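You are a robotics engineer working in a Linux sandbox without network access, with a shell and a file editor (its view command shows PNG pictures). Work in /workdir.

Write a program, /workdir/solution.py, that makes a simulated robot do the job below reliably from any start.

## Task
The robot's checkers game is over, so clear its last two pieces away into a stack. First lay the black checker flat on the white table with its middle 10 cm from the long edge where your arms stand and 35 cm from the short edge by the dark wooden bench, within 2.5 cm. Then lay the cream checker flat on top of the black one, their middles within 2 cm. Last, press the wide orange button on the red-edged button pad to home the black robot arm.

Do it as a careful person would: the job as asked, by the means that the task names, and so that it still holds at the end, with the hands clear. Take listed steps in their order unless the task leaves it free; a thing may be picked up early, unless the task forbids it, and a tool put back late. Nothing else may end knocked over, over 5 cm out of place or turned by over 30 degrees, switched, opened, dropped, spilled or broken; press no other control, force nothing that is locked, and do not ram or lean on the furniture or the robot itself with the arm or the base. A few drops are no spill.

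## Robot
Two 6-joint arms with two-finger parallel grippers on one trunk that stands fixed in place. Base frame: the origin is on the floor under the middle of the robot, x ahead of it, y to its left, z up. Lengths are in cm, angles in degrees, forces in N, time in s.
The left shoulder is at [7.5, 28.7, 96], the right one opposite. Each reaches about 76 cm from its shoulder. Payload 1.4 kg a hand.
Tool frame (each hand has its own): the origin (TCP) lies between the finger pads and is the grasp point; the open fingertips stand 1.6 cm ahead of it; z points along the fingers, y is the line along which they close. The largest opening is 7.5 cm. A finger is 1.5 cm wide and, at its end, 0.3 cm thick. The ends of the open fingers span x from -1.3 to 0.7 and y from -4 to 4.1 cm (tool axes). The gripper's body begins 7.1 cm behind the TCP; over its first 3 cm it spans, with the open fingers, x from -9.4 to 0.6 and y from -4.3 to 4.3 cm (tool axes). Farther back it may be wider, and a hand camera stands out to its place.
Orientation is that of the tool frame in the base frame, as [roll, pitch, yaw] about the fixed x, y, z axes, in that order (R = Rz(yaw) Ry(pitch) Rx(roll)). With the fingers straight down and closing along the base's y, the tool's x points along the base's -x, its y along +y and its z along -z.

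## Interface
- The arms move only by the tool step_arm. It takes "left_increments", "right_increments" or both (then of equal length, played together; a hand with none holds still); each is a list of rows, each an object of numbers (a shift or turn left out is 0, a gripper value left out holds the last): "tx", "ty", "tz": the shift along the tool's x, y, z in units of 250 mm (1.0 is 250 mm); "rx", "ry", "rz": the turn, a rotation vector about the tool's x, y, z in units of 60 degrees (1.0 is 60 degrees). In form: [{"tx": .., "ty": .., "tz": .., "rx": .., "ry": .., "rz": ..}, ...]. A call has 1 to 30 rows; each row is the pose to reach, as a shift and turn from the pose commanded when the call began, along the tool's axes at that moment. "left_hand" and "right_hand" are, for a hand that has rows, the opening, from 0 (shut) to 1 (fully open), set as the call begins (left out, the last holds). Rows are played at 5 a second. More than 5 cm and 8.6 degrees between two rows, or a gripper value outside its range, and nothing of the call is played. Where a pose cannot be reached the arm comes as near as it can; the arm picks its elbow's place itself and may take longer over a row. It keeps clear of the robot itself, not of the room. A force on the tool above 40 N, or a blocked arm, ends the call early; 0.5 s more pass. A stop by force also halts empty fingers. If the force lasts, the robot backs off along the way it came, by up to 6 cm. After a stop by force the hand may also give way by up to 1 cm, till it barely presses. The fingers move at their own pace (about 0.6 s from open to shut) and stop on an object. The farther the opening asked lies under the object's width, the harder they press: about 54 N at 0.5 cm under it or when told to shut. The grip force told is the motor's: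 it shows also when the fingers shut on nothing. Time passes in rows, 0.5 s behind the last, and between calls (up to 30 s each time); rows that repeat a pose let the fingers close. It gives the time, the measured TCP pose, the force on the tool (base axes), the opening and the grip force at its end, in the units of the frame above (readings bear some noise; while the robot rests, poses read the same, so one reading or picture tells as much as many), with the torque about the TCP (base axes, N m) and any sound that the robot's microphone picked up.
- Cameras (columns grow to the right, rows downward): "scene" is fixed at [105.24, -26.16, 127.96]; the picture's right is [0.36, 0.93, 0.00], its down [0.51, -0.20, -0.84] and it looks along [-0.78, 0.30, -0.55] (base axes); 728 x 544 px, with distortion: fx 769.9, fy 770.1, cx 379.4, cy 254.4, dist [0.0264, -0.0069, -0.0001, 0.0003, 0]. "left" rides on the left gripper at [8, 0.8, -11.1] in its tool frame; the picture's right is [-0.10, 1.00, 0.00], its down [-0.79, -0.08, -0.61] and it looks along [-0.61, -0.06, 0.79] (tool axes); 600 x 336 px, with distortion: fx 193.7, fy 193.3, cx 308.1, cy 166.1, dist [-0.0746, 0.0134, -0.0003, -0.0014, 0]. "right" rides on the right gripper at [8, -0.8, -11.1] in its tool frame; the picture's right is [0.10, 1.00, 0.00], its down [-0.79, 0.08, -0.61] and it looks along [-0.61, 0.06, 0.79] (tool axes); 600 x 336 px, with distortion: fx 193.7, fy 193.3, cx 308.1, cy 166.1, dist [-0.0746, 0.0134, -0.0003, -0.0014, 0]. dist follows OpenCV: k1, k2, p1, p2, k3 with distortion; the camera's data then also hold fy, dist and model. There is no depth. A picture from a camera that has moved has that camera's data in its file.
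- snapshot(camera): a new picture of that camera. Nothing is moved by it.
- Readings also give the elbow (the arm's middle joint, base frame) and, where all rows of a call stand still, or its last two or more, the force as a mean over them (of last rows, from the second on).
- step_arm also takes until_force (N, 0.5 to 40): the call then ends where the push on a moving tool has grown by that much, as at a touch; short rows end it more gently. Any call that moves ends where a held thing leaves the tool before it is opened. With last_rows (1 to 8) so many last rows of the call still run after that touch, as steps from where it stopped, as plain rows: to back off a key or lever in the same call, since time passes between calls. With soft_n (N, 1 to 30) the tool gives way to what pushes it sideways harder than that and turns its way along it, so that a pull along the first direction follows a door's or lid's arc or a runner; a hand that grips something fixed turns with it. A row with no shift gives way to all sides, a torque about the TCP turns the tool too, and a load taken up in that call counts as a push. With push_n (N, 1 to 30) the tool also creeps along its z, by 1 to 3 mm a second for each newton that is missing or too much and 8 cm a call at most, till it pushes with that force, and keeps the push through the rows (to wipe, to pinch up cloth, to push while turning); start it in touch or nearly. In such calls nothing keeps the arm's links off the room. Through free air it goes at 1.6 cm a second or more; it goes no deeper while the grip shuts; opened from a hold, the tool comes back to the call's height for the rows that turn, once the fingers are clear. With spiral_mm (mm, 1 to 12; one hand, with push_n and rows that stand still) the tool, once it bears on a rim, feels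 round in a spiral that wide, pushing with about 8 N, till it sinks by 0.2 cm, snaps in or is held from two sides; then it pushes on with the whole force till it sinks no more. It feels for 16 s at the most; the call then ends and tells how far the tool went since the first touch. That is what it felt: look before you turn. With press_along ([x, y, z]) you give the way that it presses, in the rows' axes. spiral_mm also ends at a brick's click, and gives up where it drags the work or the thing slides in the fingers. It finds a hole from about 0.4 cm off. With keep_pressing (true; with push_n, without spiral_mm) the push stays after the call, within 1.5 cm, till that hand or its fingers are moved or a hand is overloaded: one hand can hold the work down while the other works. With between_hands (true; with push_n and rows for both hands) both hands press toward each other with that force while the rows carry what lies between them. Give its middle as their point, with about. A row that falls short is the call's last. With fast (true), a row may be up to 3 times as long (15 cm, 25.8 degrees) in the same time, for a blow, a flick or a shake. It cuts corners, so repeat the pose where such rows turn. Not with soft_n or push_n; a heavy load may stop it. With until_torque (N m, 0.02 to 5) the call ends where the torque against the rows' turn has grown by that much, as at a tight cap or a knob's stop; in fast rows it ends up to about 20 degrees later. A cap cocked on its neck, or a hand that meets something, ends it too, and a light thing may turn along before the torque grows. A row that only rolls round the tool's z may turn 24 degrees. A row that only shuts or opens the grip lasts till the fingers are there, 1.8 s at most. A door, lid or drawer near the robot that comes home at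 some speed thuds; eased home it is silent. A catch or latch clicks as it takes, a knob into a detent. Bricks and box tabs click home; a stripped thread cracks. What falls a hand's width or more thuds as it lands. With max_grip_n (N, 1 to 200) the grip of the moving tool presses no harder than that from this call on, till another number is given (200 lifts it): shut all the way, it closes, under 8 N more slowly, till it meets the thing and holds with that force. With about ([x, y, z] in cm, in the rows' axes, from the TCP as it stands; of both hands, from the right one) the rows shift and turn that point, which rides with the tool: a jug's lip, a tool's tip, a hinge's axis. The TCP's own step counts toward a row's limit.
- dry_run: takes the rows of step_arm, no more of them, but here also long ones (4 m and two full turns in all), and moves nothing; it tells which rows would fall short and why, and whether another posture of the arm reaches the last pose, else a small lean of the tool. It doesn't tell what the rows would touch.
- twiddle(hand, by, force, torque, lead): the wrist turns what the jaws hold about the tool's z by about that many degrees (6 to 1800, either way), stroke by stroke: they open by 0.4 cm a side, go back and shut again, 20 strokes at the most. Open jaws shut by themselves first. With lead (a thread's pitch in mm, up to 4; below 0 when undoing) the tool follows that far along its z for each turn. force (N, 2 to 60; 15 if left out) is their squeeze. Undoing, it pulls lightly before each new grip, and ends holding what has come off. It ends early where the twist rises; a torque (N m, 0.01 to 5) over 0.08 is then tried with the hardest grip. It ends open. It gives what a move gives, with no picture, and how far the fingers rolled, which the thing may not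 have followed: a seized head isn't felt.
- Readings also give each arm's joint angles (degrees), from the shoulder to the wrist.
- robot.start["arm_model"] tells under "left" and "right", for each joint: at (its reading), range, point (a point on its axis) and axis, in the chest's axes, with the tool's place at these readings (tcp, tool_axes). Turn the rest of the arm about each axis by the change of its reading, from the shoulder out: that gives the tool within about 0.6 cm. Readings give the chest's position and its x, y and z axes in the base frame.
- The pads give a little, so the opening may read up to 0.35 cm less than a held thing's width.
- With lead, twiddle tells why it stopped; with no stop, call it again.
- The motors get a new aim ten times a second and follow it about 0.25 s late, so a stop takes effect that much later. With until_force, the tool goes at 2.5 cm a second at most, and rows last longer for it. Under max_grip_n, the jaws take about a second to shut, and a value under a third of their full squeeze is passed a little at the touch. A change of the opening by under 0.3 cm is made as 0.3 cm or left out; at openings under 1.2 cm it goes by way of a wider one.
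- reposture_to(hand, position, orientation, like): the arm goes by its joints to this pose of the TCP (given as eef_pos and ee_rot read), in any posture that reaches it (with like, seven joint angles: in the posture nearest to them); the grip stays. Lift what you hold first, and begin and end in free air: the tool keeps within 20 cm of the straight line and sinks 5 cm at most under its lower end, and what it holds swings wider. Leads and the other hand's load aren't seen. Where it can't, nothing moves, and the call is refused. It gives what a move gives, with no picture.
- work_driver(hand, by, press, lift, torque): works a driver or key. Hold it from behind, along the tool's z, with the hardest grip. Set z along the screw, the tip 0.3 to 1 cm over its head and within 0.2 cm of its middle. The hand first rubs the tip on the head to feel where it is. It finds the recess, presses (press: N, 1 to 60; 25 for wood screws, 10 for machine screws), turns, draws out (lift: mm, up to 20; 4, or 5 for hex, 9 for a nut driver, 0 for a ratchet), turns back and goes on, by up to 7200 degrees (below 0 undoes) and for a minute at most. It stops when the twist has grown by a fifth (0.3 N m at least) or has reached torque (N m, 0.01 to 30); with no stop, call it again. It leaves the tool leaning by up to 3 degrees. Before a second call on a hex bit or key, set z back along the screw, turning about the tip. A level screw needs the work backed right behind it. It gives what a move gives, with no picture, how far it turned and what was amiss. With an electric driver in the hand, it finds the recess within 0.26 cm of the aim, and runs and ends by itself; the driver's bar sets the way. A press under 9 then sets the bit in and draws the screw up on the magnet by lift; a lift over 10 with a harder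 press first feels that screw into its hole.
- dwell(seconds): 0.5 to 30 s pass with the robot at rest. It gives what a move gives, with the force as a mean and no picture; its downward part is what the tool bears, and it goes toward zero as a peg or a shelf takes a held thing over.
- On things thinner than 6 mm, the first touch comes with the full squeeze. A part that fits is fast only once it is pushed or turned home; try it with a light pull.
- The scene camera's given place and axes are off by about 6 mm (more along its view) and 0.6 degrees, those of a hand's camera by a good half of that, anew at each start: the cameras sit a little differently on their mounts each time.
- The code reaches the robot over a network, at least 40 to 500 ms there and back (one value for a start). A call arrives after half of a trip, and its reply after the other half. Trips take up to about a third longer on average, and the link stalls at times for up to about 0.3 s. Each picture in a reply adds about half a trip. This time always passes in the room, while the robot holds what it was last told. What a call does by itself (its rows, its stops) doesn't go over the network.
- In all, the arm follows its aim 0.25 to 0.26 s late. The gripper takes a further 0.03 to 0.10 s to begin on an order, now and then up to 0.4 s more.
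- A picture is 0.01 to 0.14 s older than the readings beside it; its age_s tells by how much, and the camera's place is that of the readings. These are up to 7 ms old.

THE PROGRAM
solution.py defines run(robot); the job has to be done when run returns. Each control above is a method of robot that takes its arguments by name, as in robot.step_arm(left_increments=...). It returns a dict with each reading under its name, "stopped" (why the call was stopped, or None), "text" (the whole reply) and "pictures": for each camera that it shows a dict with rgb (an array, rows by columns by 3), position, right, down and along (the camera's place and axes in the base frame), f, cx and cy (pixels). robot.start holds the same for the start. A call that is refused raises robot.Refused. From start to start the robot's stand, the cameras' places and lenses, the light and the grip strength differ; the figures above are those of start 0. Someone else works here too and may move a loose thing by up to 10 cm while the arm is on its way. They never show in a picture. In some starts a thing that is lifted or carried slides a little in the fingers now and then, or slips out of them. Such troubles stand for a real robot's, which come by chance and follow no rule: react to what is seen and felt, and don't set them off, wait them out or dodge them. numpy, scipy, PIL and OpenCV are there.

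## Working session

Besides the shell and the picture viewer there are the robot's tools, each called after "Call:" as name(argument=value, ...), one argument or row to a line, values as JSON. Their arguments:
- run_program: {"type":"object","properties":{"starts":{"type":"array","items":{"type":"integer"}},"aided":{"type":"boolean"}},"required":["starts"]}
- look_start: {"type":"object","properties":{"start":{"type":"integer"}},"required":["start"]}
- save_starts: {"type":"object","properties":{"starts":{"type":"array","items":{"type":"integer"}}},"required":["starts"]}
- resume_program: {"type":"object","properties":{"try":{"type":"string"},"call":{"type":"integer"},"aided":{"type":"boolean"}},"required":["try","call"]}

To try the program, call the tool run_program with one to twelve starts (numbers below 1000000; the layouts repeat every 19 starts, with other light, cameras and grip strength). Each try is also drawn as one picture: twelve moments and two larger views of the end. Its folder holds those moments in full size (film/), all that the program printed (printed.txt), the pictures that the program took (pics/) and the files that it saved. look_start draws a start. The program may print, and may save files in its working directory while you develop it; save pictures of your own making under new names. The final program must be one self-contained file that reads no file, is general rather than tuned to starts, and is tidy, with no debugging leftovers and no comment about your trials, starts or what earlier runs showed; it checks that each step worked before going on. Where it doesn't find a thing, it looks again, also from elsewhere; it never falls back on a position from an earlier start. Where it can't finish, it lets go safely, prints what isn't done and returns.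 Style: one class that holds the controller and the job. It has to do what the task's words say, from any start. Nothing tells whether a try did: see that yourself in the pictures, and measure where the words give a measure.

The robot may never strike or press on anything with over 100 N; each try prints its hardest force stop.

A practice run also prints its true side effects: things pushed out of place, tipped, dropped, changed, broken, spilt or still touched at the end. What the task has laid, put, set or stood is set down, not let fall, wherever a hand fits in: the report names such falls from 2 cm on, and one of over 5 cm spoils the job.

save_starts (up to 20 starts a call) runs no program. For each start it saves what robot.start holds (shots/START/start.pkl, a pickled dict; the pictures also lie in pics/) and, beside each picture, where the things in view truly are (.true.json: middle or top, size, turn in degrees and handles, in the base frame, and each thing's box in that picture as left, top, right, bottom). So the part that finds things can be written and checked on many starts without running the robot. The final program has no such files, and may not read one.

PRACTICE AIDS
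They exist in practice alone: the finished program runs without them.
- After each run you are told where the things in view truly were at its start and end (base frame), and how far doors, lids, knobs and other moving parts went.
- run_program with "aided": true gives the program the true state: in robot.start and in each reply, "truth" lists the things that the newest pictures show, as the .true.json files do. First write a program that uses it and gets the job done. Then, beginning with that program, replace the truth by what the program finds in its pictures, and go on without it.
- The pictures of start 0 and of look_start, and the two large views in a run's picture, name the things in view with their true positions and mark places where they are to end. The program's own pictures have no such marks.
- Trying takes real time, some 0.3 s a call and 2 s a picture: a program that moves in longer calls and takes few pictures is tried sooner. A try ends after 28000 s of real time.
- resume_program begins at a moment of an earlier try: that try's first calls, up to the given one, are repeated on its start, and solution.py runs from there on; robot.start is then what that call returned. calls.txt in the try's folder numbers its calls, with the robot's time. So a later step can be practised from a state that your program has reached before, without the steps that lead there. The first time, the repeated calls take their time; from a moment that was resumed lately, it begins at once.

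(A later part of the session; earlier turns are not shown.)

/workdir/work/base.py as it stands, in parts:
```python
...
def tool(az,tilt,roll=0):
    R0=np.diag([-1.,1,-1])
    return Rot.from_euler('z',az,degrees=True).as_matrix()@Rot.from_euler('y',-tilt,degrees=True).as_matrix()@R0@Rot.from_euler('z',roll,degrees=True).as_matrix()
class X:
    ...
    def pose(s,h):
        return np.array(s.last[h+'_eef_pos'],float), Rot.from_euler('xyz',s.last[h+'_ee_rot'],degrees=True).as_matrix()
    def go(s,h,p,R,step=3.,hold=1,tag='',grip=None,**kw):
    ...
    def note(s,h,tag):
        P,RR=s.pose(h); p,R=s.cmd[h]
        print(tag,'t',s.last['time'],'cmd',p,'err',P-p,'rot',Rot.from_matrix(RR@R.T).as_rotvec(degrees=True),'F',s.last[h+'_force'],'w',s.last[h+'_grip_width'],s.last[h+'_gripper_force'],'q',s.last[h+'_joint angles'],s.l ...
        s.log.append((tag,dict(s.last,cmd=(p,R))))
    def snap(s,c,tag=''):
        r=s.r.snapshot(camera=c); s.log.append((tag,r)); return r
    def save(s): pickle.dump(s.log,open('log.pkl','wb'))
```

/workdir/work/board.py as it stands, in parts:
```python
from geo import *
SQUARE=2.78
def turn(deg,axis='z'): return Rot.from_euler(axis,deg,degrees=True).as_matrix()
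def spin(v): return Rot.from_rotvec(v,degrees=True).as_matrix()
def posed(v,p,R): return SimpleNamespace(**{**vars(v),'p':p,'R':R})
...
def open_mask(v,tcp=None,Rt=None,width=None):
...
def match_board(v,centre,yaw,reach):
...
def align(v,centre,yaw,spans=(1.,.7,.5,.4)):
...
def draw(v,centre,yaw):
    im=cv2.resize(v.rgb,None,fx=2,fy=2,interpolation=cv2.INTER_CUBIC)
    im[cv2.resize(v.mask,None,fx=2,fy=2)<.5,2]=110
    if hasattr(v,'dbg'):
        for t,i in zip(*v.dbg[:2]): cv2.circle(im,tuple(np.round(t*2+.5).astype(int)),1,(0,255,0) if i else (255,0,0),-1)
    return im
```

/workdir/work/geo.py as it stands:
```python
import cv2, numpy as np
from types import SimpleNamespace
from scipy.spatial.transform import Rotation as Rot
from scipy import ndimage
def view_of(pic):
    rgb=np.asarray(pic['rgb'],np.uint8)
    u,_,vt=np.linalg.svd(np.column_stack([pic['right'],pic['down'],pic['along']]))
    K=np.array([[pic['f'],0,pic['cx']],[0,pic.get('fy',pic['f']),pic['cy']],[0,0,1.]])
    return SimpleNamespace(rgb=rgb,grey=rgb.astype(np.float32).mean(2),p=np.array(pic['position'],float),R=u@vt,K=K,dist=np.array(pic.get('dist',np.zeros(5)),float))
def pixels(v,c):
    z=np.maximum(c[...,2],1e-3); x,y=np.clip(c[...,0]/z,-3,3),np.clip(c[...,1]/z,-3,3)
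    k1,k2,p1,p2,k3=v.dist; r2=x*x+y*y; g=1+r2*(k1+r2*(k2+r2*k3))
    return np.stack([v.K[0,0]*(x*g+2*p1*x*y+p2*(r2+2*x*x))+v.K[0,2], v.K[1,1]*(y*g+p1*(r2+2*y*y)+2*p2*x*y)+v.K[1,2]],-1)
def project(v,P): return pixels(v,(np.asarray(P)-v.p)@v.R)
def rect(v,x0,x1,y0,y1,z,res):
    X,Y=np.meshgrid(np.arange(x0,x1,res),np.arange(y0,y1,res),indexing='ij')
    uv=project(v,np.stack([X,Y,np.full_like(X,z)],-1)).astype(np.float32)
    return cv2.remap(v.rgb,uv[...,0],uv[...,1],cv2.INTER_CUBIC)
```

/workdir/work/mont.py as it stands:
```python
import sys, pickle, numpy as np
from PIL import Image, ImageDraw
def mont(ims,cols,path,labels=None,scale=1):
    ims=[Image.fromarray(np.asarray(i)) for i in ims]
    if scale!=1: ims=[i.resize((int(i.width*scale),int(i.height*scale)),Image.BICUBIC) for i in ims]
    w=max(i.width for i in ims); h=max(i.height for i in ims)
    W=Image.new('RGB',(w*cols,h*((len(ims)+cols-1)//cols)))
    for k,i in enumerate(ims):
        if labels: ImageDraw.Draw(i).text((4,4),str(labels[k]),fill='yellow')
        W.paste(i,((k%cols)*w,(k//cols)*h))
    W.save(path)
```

```bash
cd /workdir; sed -i 's/^SQUARE=2.78/SQUARE=2.775/' work/board.py; cat >> work/board.py <<'EOF'
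def hand_views(path,hand='left'):
    import pickle
    L=pickle.load(open(path,'rb')); last=L[0][1]; tag='start'
    b=[t for t in last['truth'] if t['name']=='checkers board'][0]['centre']
    centre=np.array([b[0]+6.3,b[1],75.8])
    for t,r in L:
        if hand+'_eef_pos' in r: last=r; tag=t
        if hand in r.get('pictures',{}):
            v=view_of(r['pictures'][hand]); v.tcp=np.array(last[hand+'_eef_pos']); v.Rt=Rot.from_euler('xyz',last[hand+'_ee_rot'],degrees=True).as_matrix()
            v.width=last[hand+'_grip_width']; v.mask=open_mask(v,v.tcp,v.Rt,v.width); v.tag=tag; v.centre=centre; v.read=last; v.truth=r.get('truth')
            yield v
def search(v,centre,yaw,rng=(-6,-3,0,3,6),reach=2.5):
    out=[]
    for a in rng:
        for b in rng:
            for c in rng:
                D=spin([a,b,c]); w=posed(v,v.tcp+D@(v.p-v.tcp),D@v.R)
                sc,sh=match_board(w,centre,yaw,reach); out.append((sc,posed(w,w.p-sh,w.R)))
    out.sort(key=lambda t:-t[0])
    fits=[f for f in (align(w,centre,yaw) for _,w in out[:4]) if f]
    return out[0][0],max(fits,key=lambda f:2*f.quality[0]-f.quality[1]) if fits else None
EOF
cat > work/t2.py <<'EOF'
import sys,time,json; sys.path.insert(0,'/workdir/work')
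from mont import *; from board import *
np.set_printoptions(precision=2,suppress=True,linewidth=200)
for n in (8,1,5):
    ims=[]
    for v in hand_views(f'/workdir/runs/004_start{n}/log.pkl'):
        t=time.time(); sc,w=search(v,v.centre,0); t=time.time()-t
        if w is None: print(v.tag,'none'); continue
        D=w.R@v.R.T; tcp=w.p+D@(v.tcp-v.p)
        print(n,v.tag,round(sc,1),w.quality[:2],round(w.quality[2],2),'dTCP',tcp-v.tcp,'tool',v.Rt.T@(tcp-v.tcp),'rot',Rot.from_matrix(D).as_rotvec(degrees=True),'tool',v.Rt.T@Rot.from_matrix(D).as_rotvec(degrees=True),round(t,1))
        ims.append(draw(w,v.centre,0))
    mont(ims[1:],3,f'/workdir/work/h{n}.png',scale=.6)
EOF
python3 work/t2.py
```

```text
start none
8 view1 4.6 (97, 101) 0.17 dTCP [ 0.21 -0.43  0.09] tool [-0.21 -0.43 -0.08] rot [-1.92 -0.8  -0.4 ] tool [ 1.92 -0.8   0.39] 0.2
8 view2 2.8 (74, 83) 0.21 dTCP [ 0.37 -0.25 -0.23] tool [-0.41 -0.18  0.24] rot [-1.67 -0.61 -0.29] tool [ 1.54 -0.89  0.28] 0.2
8 over10 14.1 (372, 384) 0.2 dTCP [-0.24 -0.12 -0.08] tool [ 0.15 -0.23 -0.03] rot [-0.54 -0.57 -1.77] tool [ 1.28 -0.78  1.23] 0.2
8 over6 14.1 (365, 384) 0.21 dTCP [-0.14 -0.01 -0.05] tool [ 0.11 -0.09 -0.04] rot [-0.58 -0.64 -1.8 ] tool [ 1.33 -0.85  1.23] 0.2
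8 over3 10.7 (302, 326) 0.21 dTCP [-0.12  0.05 -0.08] tool [ 0.15 -0.03 -0.03] rot [-0.6  -0.56 -1.82] tool [ 1.36 -0.8   1.22] 0.2
8 over1.6 7.4 (272, 303) 0.21 dTCP [-0.12  0.06 -0.04] tool [ 0.13 -0.02 -0.06] rot [-0.61 -0.66 -1.82] tool [ 1.34 -0.89  1.23] 0.2
8 goal6 -1.3 (156, 211) 0.25 dTCP [-0.2   0.05  0.19] tool [ 0.03 -0.02 -0.28] rot [-0.79 -0.85 -1.85] tool [ 1.56 -1.08  1.08] 0.2
8 goal2 -4.0 (36, 68) 0.26 dTCP [-4.03 -0.35  0.09] tool [ 2.57 -1.71 -2.61] rot [-1.04 -0.6  -6.62] tool [ 5.14 -0.93  4.24] 0.1
1 start 3.1 (75, 80) 0.19 dTCP [-0.54  0.22  0.16] tool [ 0.54  0.22 -0.16] rot [-0.07 -1.08  1.09] tool [ 0.08 -1.08 -1.09] 0.2
1 view1 10.9 (266, 274) 0.21 dTCP [-0.34  0.08  0.27] tool [ 0.34  0.09 -0.27] rot [-0.12 -0.71  0.95] tool [ 0.12 -0.7  -0.95] 0.2
1 view2 9.2 (186, 192) 0.16 dTCP [-0.35  0.31  0.27] tool [ 0.4   0.24 -0.27] rot [ 0.03 -0.6   1.2 ] tool [-0.14 -0.59 -1.2 ] 0.2
1 over10 18.8 (313, 317) 0.16 dTCP [-0.38  0.38  0.16] tool [ 0.45  0.22 -0.25] rot [-0.11 -0.44  1.17] tool [-0.26 -0.46 -1.14] 0.2
1 over6 11.9 (244, 248) 0.17 dTCP [-0.38  0.38  0.12] tool [ 0.46  0.22 -0.21] rot [-0.05 -0.39  1.08] tool [-0.28 -0.39 -1.04] 0.2
1 over3 5.6 (201, 206) 0.17 dTCP [-0.41  0.32  0.15] tool [ 0.47  0.15 -0.23] rot [-0.01 -0.34  0.96] tool [-0.27 -0.33 -0.93] 0.2
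1 over1.6 4.6 (183, 192) 0.18 dTCP [-0.4   0.3   0.13] tool [ 0.45  0.14 -0.21] rot [-0.05 -0.36  0.95] tool [-0.25 -0.36 -0.92] 0.2
1 goal6 7.4 (271, 331) 0.2 dTCP [-0.47  0.16  0.22] tool [ 0.43  0.16 -0.29] rot [-0.13 -0.41  0.94] tool [-0.02 -0.41 -0.95] 0.2
1 goal2 7.2 (261, 306) 0.2 dTCP [-0.5   0.16  0.23] tool [ 0.45  0.16 -0.32] rot [-0.23 -0.49  0.97] tool [ 0.05 -0.49 -1.  ] 0.2
5 start 1.2 (34, 43) 0.17 dTCP [ 0.67  0.55 -0.23] tool [-0.67  0.55  0.24] rot [ 1.33  1.26 -0.5 ] tool [-1.32  1.26  0.51] 0.1
5 view1 4.8 (101, 101) 0.17 dTCP [0.04 0.05 0.21] tool [-0.04  0.05 -0.21] rot [ 1.38  1.32 -0.1 ] tool [-1.37  1.32  0.11] 0.2
5 view2 1.4 (48, 53) 0.15 dTCP [ 0.27  0.24 -0.24] tool [-0.22  0.29  0.25] rot [1.72 0.5  0.13] tool [-1.61  0.79 -0.12] 0.2
5 over10 16.1 (359, 367) 0.17 dTCP [ 0.18  0.43 -0.44] tool [0.25 0.46 0.37] rot [2.   1.32 0.52] tool [-1.31  2.07  0.16] 0.2
5 over6 14.8 (305, 320) 0.18 dTCP [ 0.21  0.43 -0.45] tool [0.23 0.48 0.39] rot [1.93 1.36 0.43] tool [-1.2   2.07  0.21] 0.2
5 over3 7.7 (252, 281) 0.19 dTCP [ 0.14  0.41 -0.48] tool [0.29 0.43 0.38] rot [1.94 1.39 0.42] tool [-1.19  2.11  0.19] 0.2
5 over1.6 5.5 (244, 273) 0.19 dTCP [ 0.15  0.47 -0.46] tool [0.3  0.48 0.36] rot [1.91 1.38 0.41] tool [-1.15  2.09  0.2 ] 0.2
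5 goal6 3.3 (292, 320) 0.21 dTCP [-0.06  0.05 -0.39] tool [0.25 0.04 0.31] rot [1.3  1.91 0.2 ] tool [-0.92  2.12  0.26] 0.2
5 goal2 -0.2 (267, 302) 0.23 dTCP [-0.03  0.14 -0.31] tool [0.2  0.13 0.24] rot [1.22 1.83 0.33] tool [-0.92  2.02  0.15] 0.2
```

View /workdir/work/h5.png

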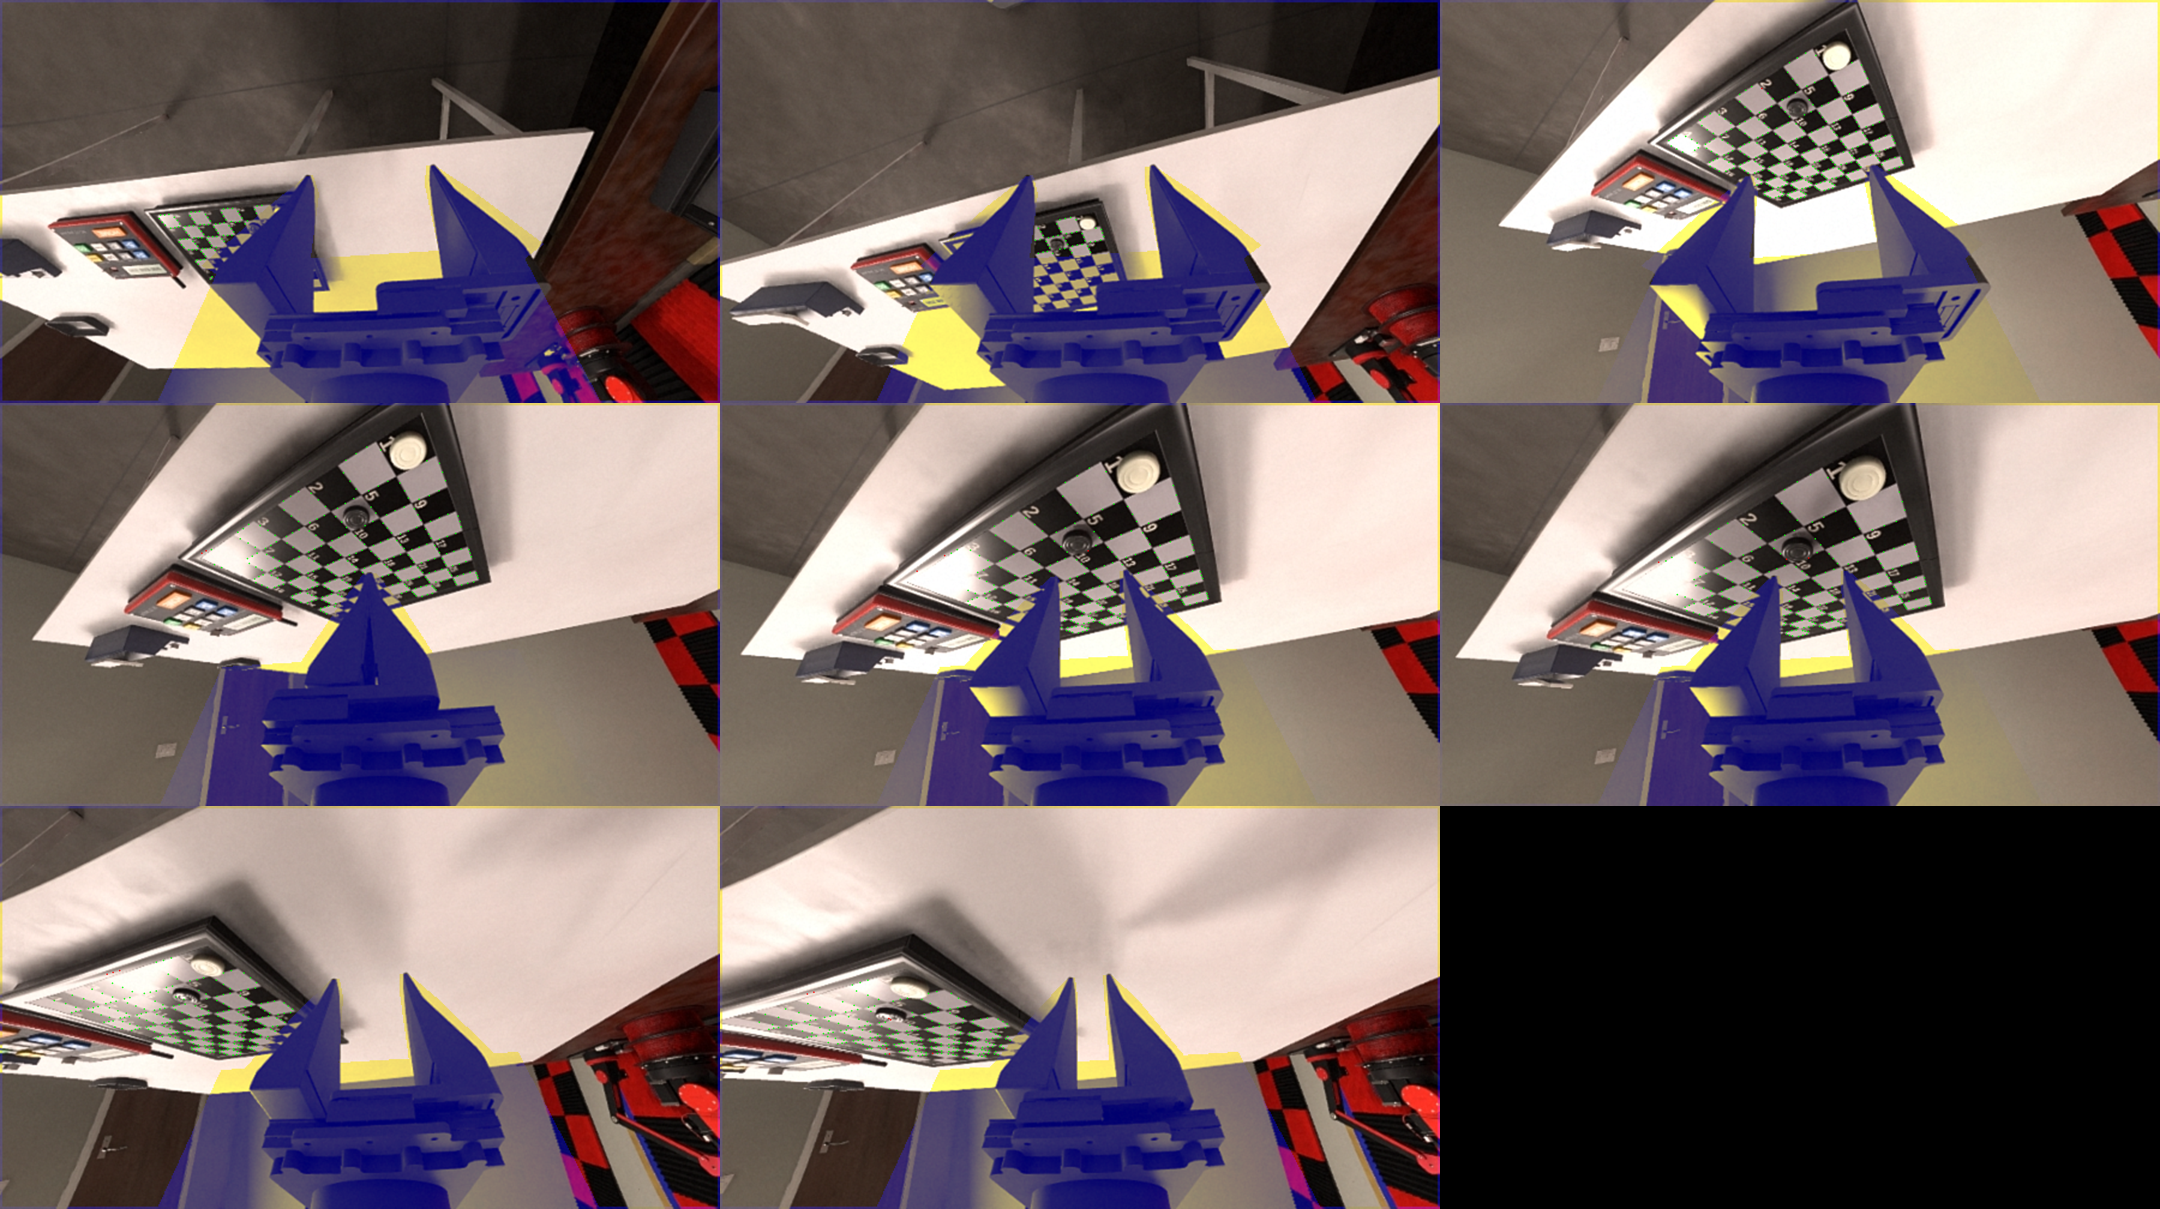

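```bash
cd /workdir; cat > work/t3.py <<'EOF'
import sys,time,json; sys.path.insert(0,'/workdir/work')
from mont import *; from board import *
ims=[]
for n in (8,1,5):
    for v in hand_views(f'/workdir/runs/004_start{n}/log.pkl'):
        if v.tag=='goal2':
            uv=project(v,v.tcp+v.Rt@[0,0,1.6]); u0,v0=int(uv[0])-35,int(uv[1])-15
            im=cv2.resize(v.rgb[v0:v0+50,u0:u0+70],None,fx=10,fy=10,interpolation=cv2.INTER_CUBIC)
            for s in(-1,1):
                for x in (.7,0,-.7):
                    q=(project(v,v.tcp+v.Rt@[x,s*v.width/2,1.6])-[u0,v0]+.5)*10
                    cv2.circle(im,tuple(q.astype(int)),3,(255,0,0),-1)
            ims.append(im); print(v.K, v.Rt.T@(v.p-v.tcp), v.width)
mont(ims,3,'/workdir/work/z.png')
EOF
python3 work/t3.py
```

```text
[[193.7   0.  308.1]
 [  0.  193.3 166.1]
 [  0.    0.    1. ]] [  8.04351634   0.81814198 -11.1378359 ] 2.15
[[193.7   0.  308.1]
 [  0.  193.3 166.1]
 [  0.    0.    1. ]] [  8.01109405   0.77670773 -11.1119574 ] 2.05
[[193.7   0.  308.1]
 [  0.  193.3 166.1]
 [  0.    0.    1. ]] [  8.01990453   0.82445161 -11.07981547] 2.06
```

View /workdir/work/z.png

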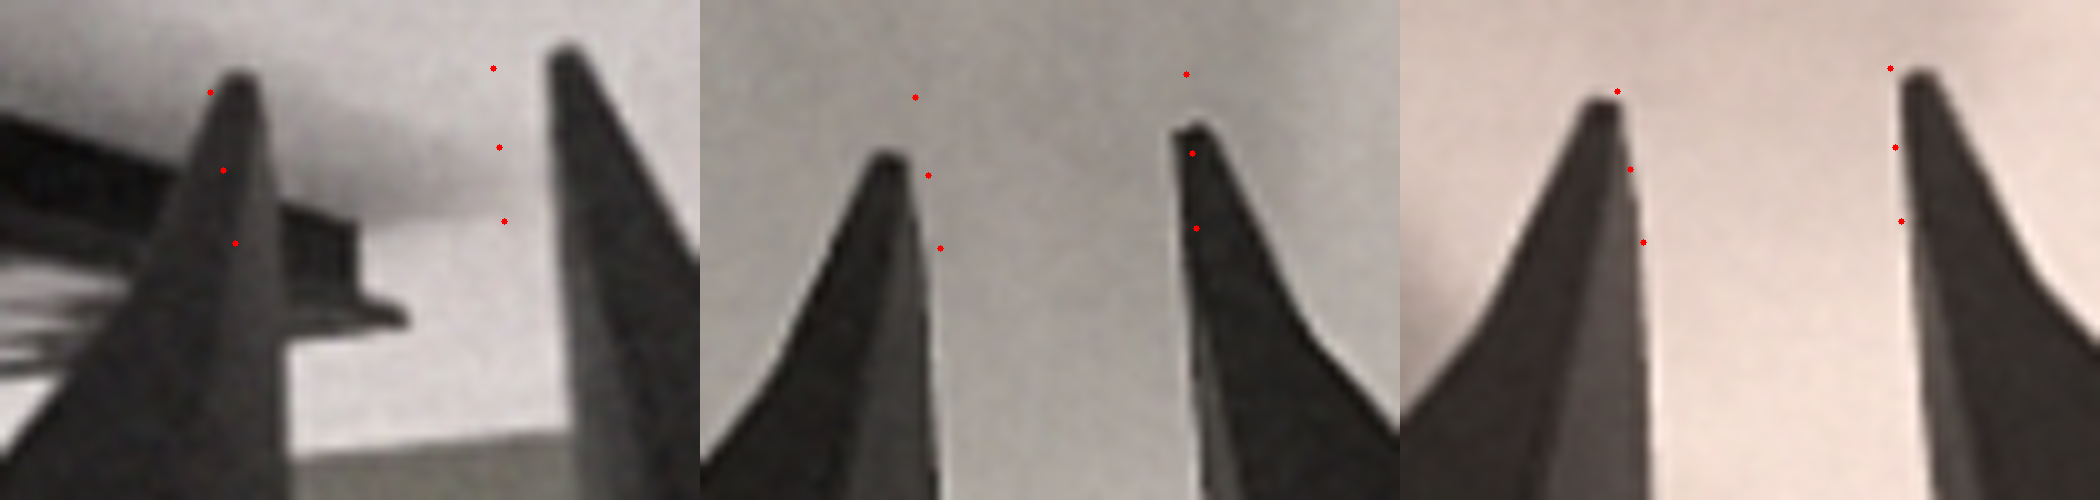

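```bash
cd /workdir; cat >> work/board.py <<'EOF'
TIP=np.array([.5,0,1.55])
def tip_pixels(v,guess):
    out=[]
    for u0,v0 in np.round(guess).astype(int)-[16,16]:
        win=cv2.resize(v.grey[v0:v0+32,u0:u0+32],None,fx=8,fy=8,interpolation=cv2.INTER_CUBIC)
        lo,hi=np.percentile(win,3),np.median(win[:64])
        lab,_=ndimage.label(win<(lo+hi)/2)
        k=np.bincount(lab[-1],minlength=2)[1:].argmax()+1
        r,c=np.nonzero(lab==k)
        if hi<lo+50 or len(r)<200 or r.min()<8: return None
        top=r<r.min()+24
        if np.ptp(c[top])>56: return None
        out.append([u0+(c[top].mean()+.5)/8-.5,v0+r.min()/8-.5])
    return np.array(out)
def mount_shift(v):
    ends=v.tcp+(TIP+np.outer([-1,1],[0,v.width/2+.13,0]))@v.Rt.T
    seen=tip_pixels(v,project(v,ends))
    if seen is None: return None
    sol=least_squares(lambda x:(project(posed(v,v.p+v.Rt@x,v.R),ends)-seen).ravel(),np.zeros(3))
    return sol.x,sol.fun
EOF
cat > work/t4.py <<'EOF'
import sys,time,json; sys.path.insert(0,'/workdir/work')
from mont import *; from board import *
np.set_printoptions(precision=2,suppress=True,linewidth=200)
for n in (8,1,5):
    for v in hand_views(f'/workdir/runs/004_start{n}/log.pkl'):
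        m=mount_shift(v)
        if m: print(n,v.tag,v.width,*m)
EOF
python3 work/t4.py
(cat work/geo.py; grep -v '^from geo' work/board.py; sed 's/        print(tag,/        s.say(tag,/' work/base.py) > work/lib.py
cat >> work/lib.py <<'EOF'
OUT=open('out.txt','w')
X.say=lambda s,*a: print(*a,file=OUT,flush=True)
class Y(X):
    def setup(s):
        b=[t for t in s.r.start['truth'] if t['name']=='checkers board'][0]['centre']
        s.centre=np.array([b[0]+6.3,b[1],75.8]); s.D=np.eye(3); s.dp=np.zeros(3); s.ms=np.zeros(3); s.known=False
    def true(s):
        p,R=s.pose('left'); R=s.D@R; return p+s.dp+R@TIP,R
    def look(s,fit=True):
        r=s.snap('left'); v=view_of(r['pictures']['left']); v.tcp,v.Rt=s.pose('left'); v.width=s.last['left_grip_width']; s.truth=r['truth']
        v.p=v.p+v.Rt@s.ms
        v.mask=open_mask(v,v.tcp,v.Rt,v.width)
        if not fit: return v
        w=align(posed(v,v.tcp+s.dp+s.D@(v.p-v.tcp),s.D@v.R),s.centre,0) if s.known else search(v,s.centre,0)[1]
        if w and w.quality[0]>100:
            s.D=w.R@v.R.T; s.dp=w.p+s.D@(v.tcp-v.p)-v.tcp; s.known=True
        s.say('   look',w and w.quality,s.dp,Rot.from_matrix(s.D).as_rotvec(degrees=True),'tip',s.true()[0])
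        return v
    def to(s,P,R,bias=0,**kw):
        return s.go('left',P-R@TIP-s.dp+bias,s.D.T@R,**kw)
    def checkers(s): return [(t['centre'],t['tilt']) for t in s.truth if t['name']=='checker']
EOF
cat work/lib.py > solution.py; cat >> solution.py <<'EOF'
def run(robot):
    x=Y(robot); x.setup()
    try:
        things=robot.start['truth']
        ch=sorted({tuple(t['centre']) for t in things if t['name']=='checker'},key=lambda c:c[1])
        b=np.array(ch[0]); g=np.array([b[0]-.1,b[1]+16.8,74])
        az=np.degrees(np.arctan2(b[1]-30,b[0]-6)); u=np.array([np.cos(np.radians(az)),np.sin(np.radians(az)),0]); lat=np.cross([0,0,1],u)
        d=np.hypot(b[0]-6,b[1]-30); tilt=np.clip((d-48)*2.8,12,43); R=tool(az,tilt)
        x.go('left',[46,g[1]+3,90],tool(0,15),tag='view1',grip=1.); v=x.look(False); x.ms=mount_shift(v)[0]; x.say('mount',x.ms,'tilt',tilt)
        x.to(b+[0,0,7]-2*u,R,tag='over',grip=.5); x.look()
        for off in (0,.5,-.5):
            P=np.array([b[0],b[1],75.8])+off*u; bias=np.zeros(3)
            for h in (3,1.5,.5):
                x.to(P+[0,0,h],R,bias=bias,tag=f'h{h}',step=1.,hold=1,grip=.5)
                e=x.true()[0]-P-[0,0,h]; bias-=e*[1,1,0]; x.say('   rad %.2f lat %.2f h %.2f'%(e@u,e@lat,e[2]+h))
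            x.look()
            for h in (-.3,-.8,-1.3):
                x.to(P+[0,0,h],R,bias=bias,tag=f'h{h}',step=.5,hold=1)
                e=x.true()[0]-P; x.say('   rad %.2f lat %.2f h %.2f'%(e@u,e@lat,e[2]))
            x.look(); e=x.true()[0]-b; x.say('   LANDED vs checker rad %.2f lat %.2f z %.2f'%(e@u,e@lat,x.true()[0][2]),x.checkers())
            x.to(P+[0,0,h],R,bias=bias,tag='close',hold=5,grip=0.,max_grip_n=20); x.look(); x.say(x.checkers())
            x.to(P+[0,0,3],R,bias=bias,tag='lift',step=1); x.look(); x.say(x.checkers())
            x.to(P+[0,0,-1],R,bias=bias,tag='down',step=.7); x.look(); x.say(x.checkers())
            x.to(P+[0,0,-1],R,bias=bias,tag='open',hold=3,grip=.5)
            x.to(P+[0,0,5],R,bias=bias,tag='up',step=1.5); x.look(); x.say(x.checkers())
            b=np.array(min((c for c,t in x.checkers()),key=lambda c:np.linalg.norm(c-b)))
    finally:
        x.save()
EOF
```

```text
8 view1 7.49 [-0.49 -0.4   0.17] [ 0.02  0.26 -0.02 -0.25]
8 view2 7.49 [-0.54 -0.39  0.21] [ 0.03  0.37 -0.03 -0.36]
8 goal2 2.15 [-0.59 -0.41  0.39] [ 0.01  0.14 -0.01 -0.14]
1 goal6 4.16 [0.1  0.13 0.12] [-0.02 -0.23  0.02  0.23]
1 goal2 2.05 [-0.01  0.09  0.36] [-0.01 -0.09  0.01  0.09]
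5 view1 7.5 [-0.35 -0.06  0.29] [ 0.01  0.09 -0.01 -0.09]
5 view2 7.5 [-0.38 -0.11  0.31] [ 0.01  0.1  -0.01 -0.1 ]
5 goal6 4.16 [-0.42 -0.07  0.39] [ 0.01  0.1  -0.01 -0.1 ]
5 goal2 2.06 [-0.5  -0.08  0.55] [-0.   -0.02  0.    0.02]
```

Call:
run_program(
  starts=[8,1],
  aided=true,
)

```text
start 8: the program crashed; ended at 2 s after 2 calls; force stops 0; side effects: none; picture: runs/005_start8/film.png
truly, at the start (base frame, cm): checker middle [60.1, -6.8, 76.1], turned 0.0 degrees; white table top [90.3, -19.0, 74.0], turned 0.0 degrees; checker middle [57.3, -1.3, 76.1], turned 0.0 degrees; home button middle [57.5, -31.5, 76.8], slid to -0.0 (shut 0.0, open 0.2); shoulder minus button middle [60.6, -29.9, 76.8], slid to -0.0 (shut 0.0, open 0.2); elbow minus button middle [60.6, -33.1, 76.8], slid to -0.0 (shut 0.0, open 0.2); shoulder plus button middle [63.3, -29.9, 76.8], slid to -0.0 (shut 0.0, open 0.2); checkers board middle [60.7, -11.0, 75.0], turned 0.0 degrees; down button middle [60.6, -36.3, 76.8], slid to -0.0 (shut 0.0, open 0.2); elbow plus button middle [63.3, -33.1, 76.8], slid to -0.0 (shut 0.0, open 0.2); go button middle [60.6, -39.9, 76.8], slid to -0.0 (shut 0.0, open 0.2); up button middle [63.3, -36.3, 76.8], slid to -0.0 (shut 0.0, open 0.2); button pad middle [65.5, -35.0, 75.3], turned -90.0 degrees; save button middle [63.3, -39.9, 76.8], slid to -0.0 (shut 0.0, open 0.2); button pad power switch middle [67.3, -40.6, 77.0], slid to 1.2 (shut 0.0, open 1.2); checkers board folding half middle [73.4, -11.0, 75.4], turned to 0.0 degrees (shut 180.0, open 0.0)
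truly, at the end (base frame, cm): checker middle [60.1, -6.8, 76.1], turned 0.0 degrees; white table top [90.3, -19.0, 74.0], turned 0.0 degrees; checker middle [57.3, -1.3, 76.1], turned 0.0 degrees; home button middle [57.5, -31.5, 76.8], slid to -0.0 (shut 0.0, open 0.2); shoulder minus button middle [60.6, -29.9, 76.8], slid to -0.0 (shut 0.0, open 0.2); elbow minus button middle [60.6, -33.1, 76.8], slid to -0.0 (shut 0.0, open 0.2); checkers board middle [60.7, -11.0, 75.0], turned 0.0 degrees; shoulder plus button middle [63.3, -29.9, 76.8], slid to -0.0 (shut 0.0, open 0.2); down button middle [60.6, -36.3, 76.8], slid to -0.0 (shut 0.0, open 0.2); elbow plus button middle [63.3, -33.1, 76.8], slid to -0.0 (shut 0.0, open 0.2); go button middle [60.6, -39.9, 76.8], slid to -0.0 (shut 0.0, open 0.2); up button middle [63.3, -36.3, 76.8], slid to -0.0 (shut 0.0, open 0.2); button pad middle [65.5, -35.0, 75.3], turned -90.0 degrees; save button middle [63.3, -39.9, 76.8], slid to -0.0 (shut 0.0, open 0.2); button pad power switch middle [67.3, -40.6, 77.0], slid to 1.2 (shut 0.0, open 1.2); checkers board folding half middle [73.4, -11.0, 75.4], turned to 0.0 degrees (shut 180.0, open 0.0)
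truly, parts that move: home button slides from 0 (shut) to 2 (open) mm: -0 at the start, -0 to -0 on the way, -0 at the end; shoulder minus button slides from 0 (shut) to 2 (open) mm: -0 at the start, -0 to -0 on the way, -0 at the end; elbow minus button slides from 0 (shut) to 2 (open) mm: -0 at the start, -0 to -0 on the way, -0 at the end; shoulder plus button slides from 0 (shut) to 2 (open) mm: -0 at the start, -0 to -0 on the way, -0 at the end; down button slides from 0 (shut) to 2 (open) mm: -0 at the start, -0 to -0 on the way, -0 at the end; elbow plus button slides from 0 (shut) to 2 (open) mm: -0 at the start, -0 to -0 on the way, -0 at the end; go button slides from 0 (shut) to 2 (open) mm: -0 at the start, -0 to -0 on the way, -0 at the end; up button slides from 0 (shut) to 2 (open) mm: -0 at the start, -0 to -0 on the way, -0 at the end
Traceback (most recent call last):
  File "solution.py", line 195, in run
    x.go('left',[46,g[1]+3,90],tool(0,15),tag='view1',grip=1.); v=x.look(False); x.ms=mount_shift(v)[0]; x.say('mount',x.ms,'tilt',tilt)
                                                                                      ~~~~~~~~~~~~~~^^^
TypeError: 'NoneType' object is not subscriptable

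start 1: the program crashed; ended at 2 s after 2 calls; force stops 0; side effects: none; picture: runs/005_start1/film.png
truly, at the start (base frame, cm): checker middle [50.1, 13.2, 76.1], turned 0.0 degrees; checker middle [47.3, 18.7, 76.1], turned 0.0 degrees; home button middle [47.5, -11.5, 76.8], slid to -0.0 (shut 0.0, open 0.2); shoulder minus button middle [50.6, -9.9, 76.8], slid to -0.0 (shut 0.0, open 0.2); elbow minus button middle [50.6, -13.1, 76.8], slid to -0.0 (shut 0.0, open 0.2); checkers board middle [50.7, 9.0, 75.0], turned 0.0 degrees; down button middle [50.6, -16.3, 76.8], slid to -0.0 (shut 0.0, open 0.2); shoulder plus button middle [53.3, -9.9, 76.8], slid to -0.0 (shut 0.0, open 0.2); elbow plus button middle [53.3, -13.1, 76.8], slid to -0.0 (shut 0.0, open 0.2); go button middle [50.6, -19.9, 76.8], slid to -0.0 (shut 0.0, open 0.2); up button middle [53.3, -16.3, 76.8], slid to -0.0 (shut 0.0, open 0.2); button pad middle [55.5, -15.0, 75.3], turned -90.0 degrees; save button middle [53.3, -19.9, 76.8], slid to -0.0 (shut 0.0, open 0.2); button pad power switch middle [57.3, -20.6, 77.0], slid to 1.2 (shut 0.0, open 1.2); checkers board folding half middle [63.4, 9.0, 75.4], turned to 0.0 degrees (shut 180.0, open 0.0)
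truly, at the end (base frame, cm): checker middle [50.1, 13.2, 76.1], turned 0.0 degrees; white table top [80.3, 1.0, 74.0], turned 0.0 degrees; checker middle [47.3, 18.7, 76.1], turned 0.0 degrees; home button middle [47.5, -11.5, 76.8], slid to -0.0 (shut 0.0, open 0.2); checkers board middle [50.7, 9.0, 75.0], turned 0.0 degrees; shoulder minus button middle [50.6, -9.9, 76.8], slid to -0.0 (shut 0.0, open 0.2); elbow minus button middle [50.6, -13.1, 76.8], slid to -0.0 (shut 0.0, open 0.2); down button middle [50.6, -16.3, 76.8], slid to -0.0 (shut 0.0, open 0.2); shoulder plus button middle [53.3, -9.9, 76.8], slid to -0.0 (shut 0.0, open 0.2); elbow plus button middle [53.3, -13.1, 76.8], slid to -0.0 (shut 0.0, open 0.2); go button middle [50.6, -19.9, 76.8], slid to -0.0 (shut 0.0, open 0.2); checkers board folding half middle [63.4, 9.0, 75.4], turned to 0.0 degrees (shut 180.0, open 0.0); up button middle [53.3, -16.3, 76.8], slid to -0.0 (shut 0.0, open 0.2); button pad middle [55.5, -15.0, 75.3], turned -90.0 degrees; save button middle [53.3, -19.9, 76.8], slid to -0.0 (shut 0.0, open 0.2); button pad power switch middle [57.3, -20.6, 77.0], slid to 1.2 (shut 0.0, open 1.2)
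truly, parts that move: home button slides from 0 (shut) to 2 (open) mm: -0 at the start, -0 to -0 on the way, -0 at the end; shoulder minus button slides from 0 (shut) to 2 (open) mm: -0 at the start, -0 to -0 on the way, -0 at the end; elbow minus button slides from 0 (shut) to 2 (open) mm: -0 at the start, -0 to -0 on the way, -0 at the end; down button slides from 0 (shut) to 2 (open) mm: -0 at the start, -0 to -0 on the way, -0 at the end; shoulder plus button slides from 0 (shut) to 2 (open) mm: -0 at the start, -0 to -0 on the way, -0 at the end; elbow plus button slides from 0 (shut) to 2 (open) mm: -0 at the start, -0 to -0 on the way, -0 at the end; go button slides from 0 (shut) to 2 (open) mm: -0 at the start, -0 to -0 on the way, -0 at the end; up button slides from 0 (shut) to 2 (open) mm: -0 at the start, -0 to -0 on the way, -0 at the end
Traceback (most recent call last):
  File "solution.py", line 195, in run
    x.go('left',[46,g[1]+3,90],tool(0,15),tag='view1',grip=1.); v=x.look(False); x.ms=mount_shift(v)[0]; x.say('mount',x.ms,'tilt',tilt)
                                                                                      ~~~~~~~~~~~~~~^^^
TypeError: 'NoneType' object is not subscriptable
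```

```bash
cd /workdir; python3 - <<'EOF'
import sys; sys.path.insert(0,'/workdir/work')
from mont import *
mont([np.array(Image.open(f'/workdir/runs/005_start{n}/pics/002_left.png').convert('RGB')) for n in (8,1)],2,'/workdir/work/z.png')
EOF
```

```text
(no output)
```

View /workdir/work/z.png

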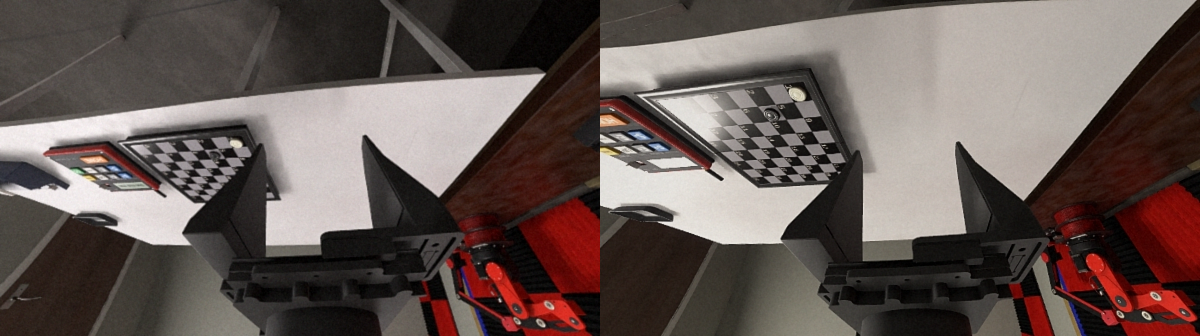

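```bash
cd /workdir; sed -i 's/v.width\/2+.13/v.width\/2+.105/; s/\[46,g\[1\]+3,90\],tool(0,15)/[46,g[1]+9,92],tool(0,12)/' solution.py work/lib.py work/board.py
```

```text
(no output)
```

Call:
run_program(
  starts=[8,1],
  aided=true,
)

```text
start 8: the program ran to its end; ended at 62 s after 55 calls; force stops 0; side effects: none; picture: runs/006_start8/film.png
truly, at the start (base frame, cm): checker middle [60.1, -6.8, 76.1], turned 0.0 degrees; white table top [90.3, -19.0, 74.0], turned 0.0 degrees; checker middle [57.3, -1.3, 76.1], turned 0.0 degrees; home button middle [57.5, -31.5, 76.8], slid to -0.0 (shut 0.0, open 0.2); shoulder minus button middle [60.6, -29.9, 76.8], slid to -0.0 (shut 0.0, open 0.2); elbow minus button middle [60.6, -33.1, 76.8], slid to -0.0 (shut 0.0, open 0.2); shoulder plus button middle [63.3, -29.9, 76.8], slid to -0.0 (shut 0.0, open 0.2); checkers board middle [60.7, -11.0, 75.0], turned 0.0 degrees; down button middle [60.6, -36.3, 76.8], slid to -0.0 (shut 0.0, open 0.2); elbow plus button middle [63.3, -33.1, 76.8], slid to -0.0 (shut 0.0, open 0.2); go button middle [60.6, -39.9, 76.8], slid to -0.0 (shut 0.0, open 0.2); up button middle [63.3, -36.3, 76.8], slid to -0.0 (shut 0.0, open 0.2); button pad middle [65.5, -35.0, 75.3], turned -90.0 degrees; save button middle [63.3, -39.9, 76.8], slid to -0.0 (shut 0.0, open 0.2); button pad power switch middle [67.3, -40.6, 77.0], slid to 1.2 (shut 0.0, open 1.2); checkers board folding half middle [73.4, -11.0, 75.4], turned to 0.0 degrees (shut 180.0, open 0.0)
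truly, at the end (base frame, cm): checker middle [56.4, -4.4, 76.1], turned -1.0 degrees; white table top [90.3, -19.0, 74.0], turned 0.0 degrees; checker middle [57.0, -1.1, 76.1], turned -1.0 degrees; home button middle [57.5, -31.5, 76.8], slid to -0.0 (shut 0.0, open 0.2); checkers board middle [60.4, -10.9, 75.0], turned -1.0 degrees; checkers board folding half middle [73.1, -11.0, 75.4], turned to 0.0 degrees (shut 180.0, open 0.0); shoulder minus button middle [60.6, -29.9, 76.8], slid to -0.0 (shut 0.0, open 0.2); shoulder plus button middle [63.3, -29.9, 76.8], slid to -0.0 (shut 0.0, open 0.2); elbow minus button middle [60.6, -33.1, 76.8], slid to -0.0 (shut 0.0, open 0.2); elbow plus button middle [63.3, -33.1, 76.8], slid to -0.0 (shut 0.0, open 0.2); down button middle [60.6, -36.3, 76.8], slid to -0.0 (shut 0.0, open 0.2); button pad middle [65.5, -35.0, 75.3], turned -90.0 degrees; up button middle [63.3, -36.3, 76.8], slid to -0.0 (shut 0.0, open 0.2); go button middle [60.6, -39.9, 76.8], slid to -0.0 (shut 0.0, open 0.2); save button middle [63.3, -39.9, 76.8], slid to -0.0 (shut 0.0, open 0.2); button pad power switch middle [67.3, -40.6, 77.0], slid to 1.2 (shut 0.0, open 1.2)
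truly, parts that move: home button slides from 0 (shut) to 2 (open) mm: -0 at the start, -0 to -0 on the way, -0 at the end; shoulder minus button slides from 0 (shut) to 2 (open) mm: -0 at the start, -0 to -0 on the way, -0 at the end; elbow minus button slides from 0 (shut) to 2 (open) mm: -0 at the start, -0 to -0 on the way, -0 at the end; shoulder plus button slides from 0 (shut) to 2 (open) mm: -0 at the start, -0 to -0 on the way, -0 at the end; down button slides from 0 (shut) to 2 (open) mm: -0 at the start, -0 to -0 on the way, -0 at the end; elbow plus button slides from 0 (shut) to 2 (open) mm: -0 at the start, -0 to -0 on the way, -0 at the end; go button slides from 0 (shut) to 2 (open) mm: -0 at the start, -0 to -0 on the way, -0 at the end; up button slides from 0 (shut) to 2 (open) mm: -0 at the start, -0 to -0 on the way, -0 at the end

start 1: the program ran to its end; ended at 62 s after 55 calls; force stops 0; side effects: none; picture: runs/006_start1/film.png
truly, at the start (base frame, cm): checker middle [50.1, 13.2, 76.1], turned 0.0 degrees; checker middle [47.3, 18.7, 76.1], turned 0.0 degrees; home button middle [47.5, -11.5, 76.8], slid to -0.0 (shut 0.0, open 0.2); shoulder minus button middle [50.6, -9.9, 76.8], slid to -0.0 (shut 0.0, open 0.2); elbow minus button middle [50.6, -13.1, 76.8], slid to -0.0 (shut 0.0, open 0.2); checkers board middle [50.7, 9.0, 75.0], turned 0.0 degrees; down button middle [50.6, -16.3, 76.8], slid to -0.0 (shut 0.0, open 0.2); shoulder plus button middle [53.3, -9.9, 76.8], slid to -0.0 (shut 0.0, open 0.2); elbow plus button middle [53.3, -13.1, 76.8], slid to -0.0 (shut 0.0, open 0.2); go button middle [50.6, -19.9, 76.8], slid to -0.0 (shut 0.0, open 0.2); up button middle [53.3, -16.3, 76.8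], slid to -0.0 (shut 0.0, open 0.2); button pad middle [55.5, -15.0, 75.3], turned -90.0 degrees; save button middle [53.3, -19.9, 76.8], slid to -0.0 (shut 0.0, open 0.2); button pad power switch middle [57.3, -20.6, 77.0], slid to 1.2 (shut 0.0, open 1.2); checkers board folding half middle [63.4, 9.0, 75.4], turned to 0.0 degrees (shut 180.0, open 0.0)
truly, at the end (base frame, cm): checker middle [48.3, 16.0, 76.1], turned 0.0 degrees; checker middle [48.3, 20.7, 76.1], turned -3.0 degrees; home button middle [47.5, -11.5, 76.8], slid to -0.0 (shut 0.0, open 0.2); checkers board middle [51.2, 10.9, 75.0], turned -3.0 degrees; checkers board folding half middle [63.9, 10.2, 75.4], turned to 0.0 degrees (shut 180.0, open 0.0); shoulder minus button middle [50.6, -9.9, 76.8], slid to -0.0 (shut 0.0, open 0.2); shoulder plus button middle [53.3, -9.9, 76.8], slid to -0.0 (shut 0.0, open 0.2); elbow minus button middle [50.6, -13.1, 76.8], slid to -0.0 (shut 0.0, open 0.2); elbow plus button middle [53.3, -13.1, 76.8], slid to -0.0 (shut 0.0, open 0.2); down button middle [50.6, -16.3, 76.8], slid to -0.0 (shut 0.0, open 0.2); button pad middle [55.5, -15.0, 75.3], turned -90.0 degrees; go button middle [50.6, -19.9, 76.8], slid to -0.0 (shut 0.0, open 0.2); up button middle [53.3, -16.3, 76.8], slid to -0.0 (shut 0.0, open 0.2); save button middle [53.3, -19.9, 76.8], slid to -0.0 (shut 0.0, open 0.2); button pad power switch middle [57.3, -20.6, 77.0], slid to 1.2 (shut 0.0, open 1.2)
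truly, parts that move: home button slides from 0 (shut) to 2 (open) mm: -0 at the start, -0 to -0 on the way, -0 at the end; shoulder minus button slides from 0 (shut) to 2 (open) mm: -0 at the start, -0 to -0 on the way, -0 at the end; elbow minus button slides from 0 (shut) to 2 (open) mm: -0 at the start, -0 to -0 on the way, -0 at the end; down button slides from 0 (shut) to 2 (open) mm: -0 at the start, -0 to -0 on the way, -0 at the end; shoulder plus button slides from 0 (shut) to 2 (open) mm: -0 at the start, -0 to -0 on the way, -0 at the end; elbow plus button slides from 0 (shut) to 2 (open) mm: -0 at the start, -0 to -0 on the way, -0 at the end; go button slides from 0 (shut) to 2 (open) mm: -0 at the start, -0 to -0 on the way, -0 at the end; up button slides from 0 (shut) to 2 (open) mm: -0 at the start, -0 to -0 on the way, -0 at the end
```

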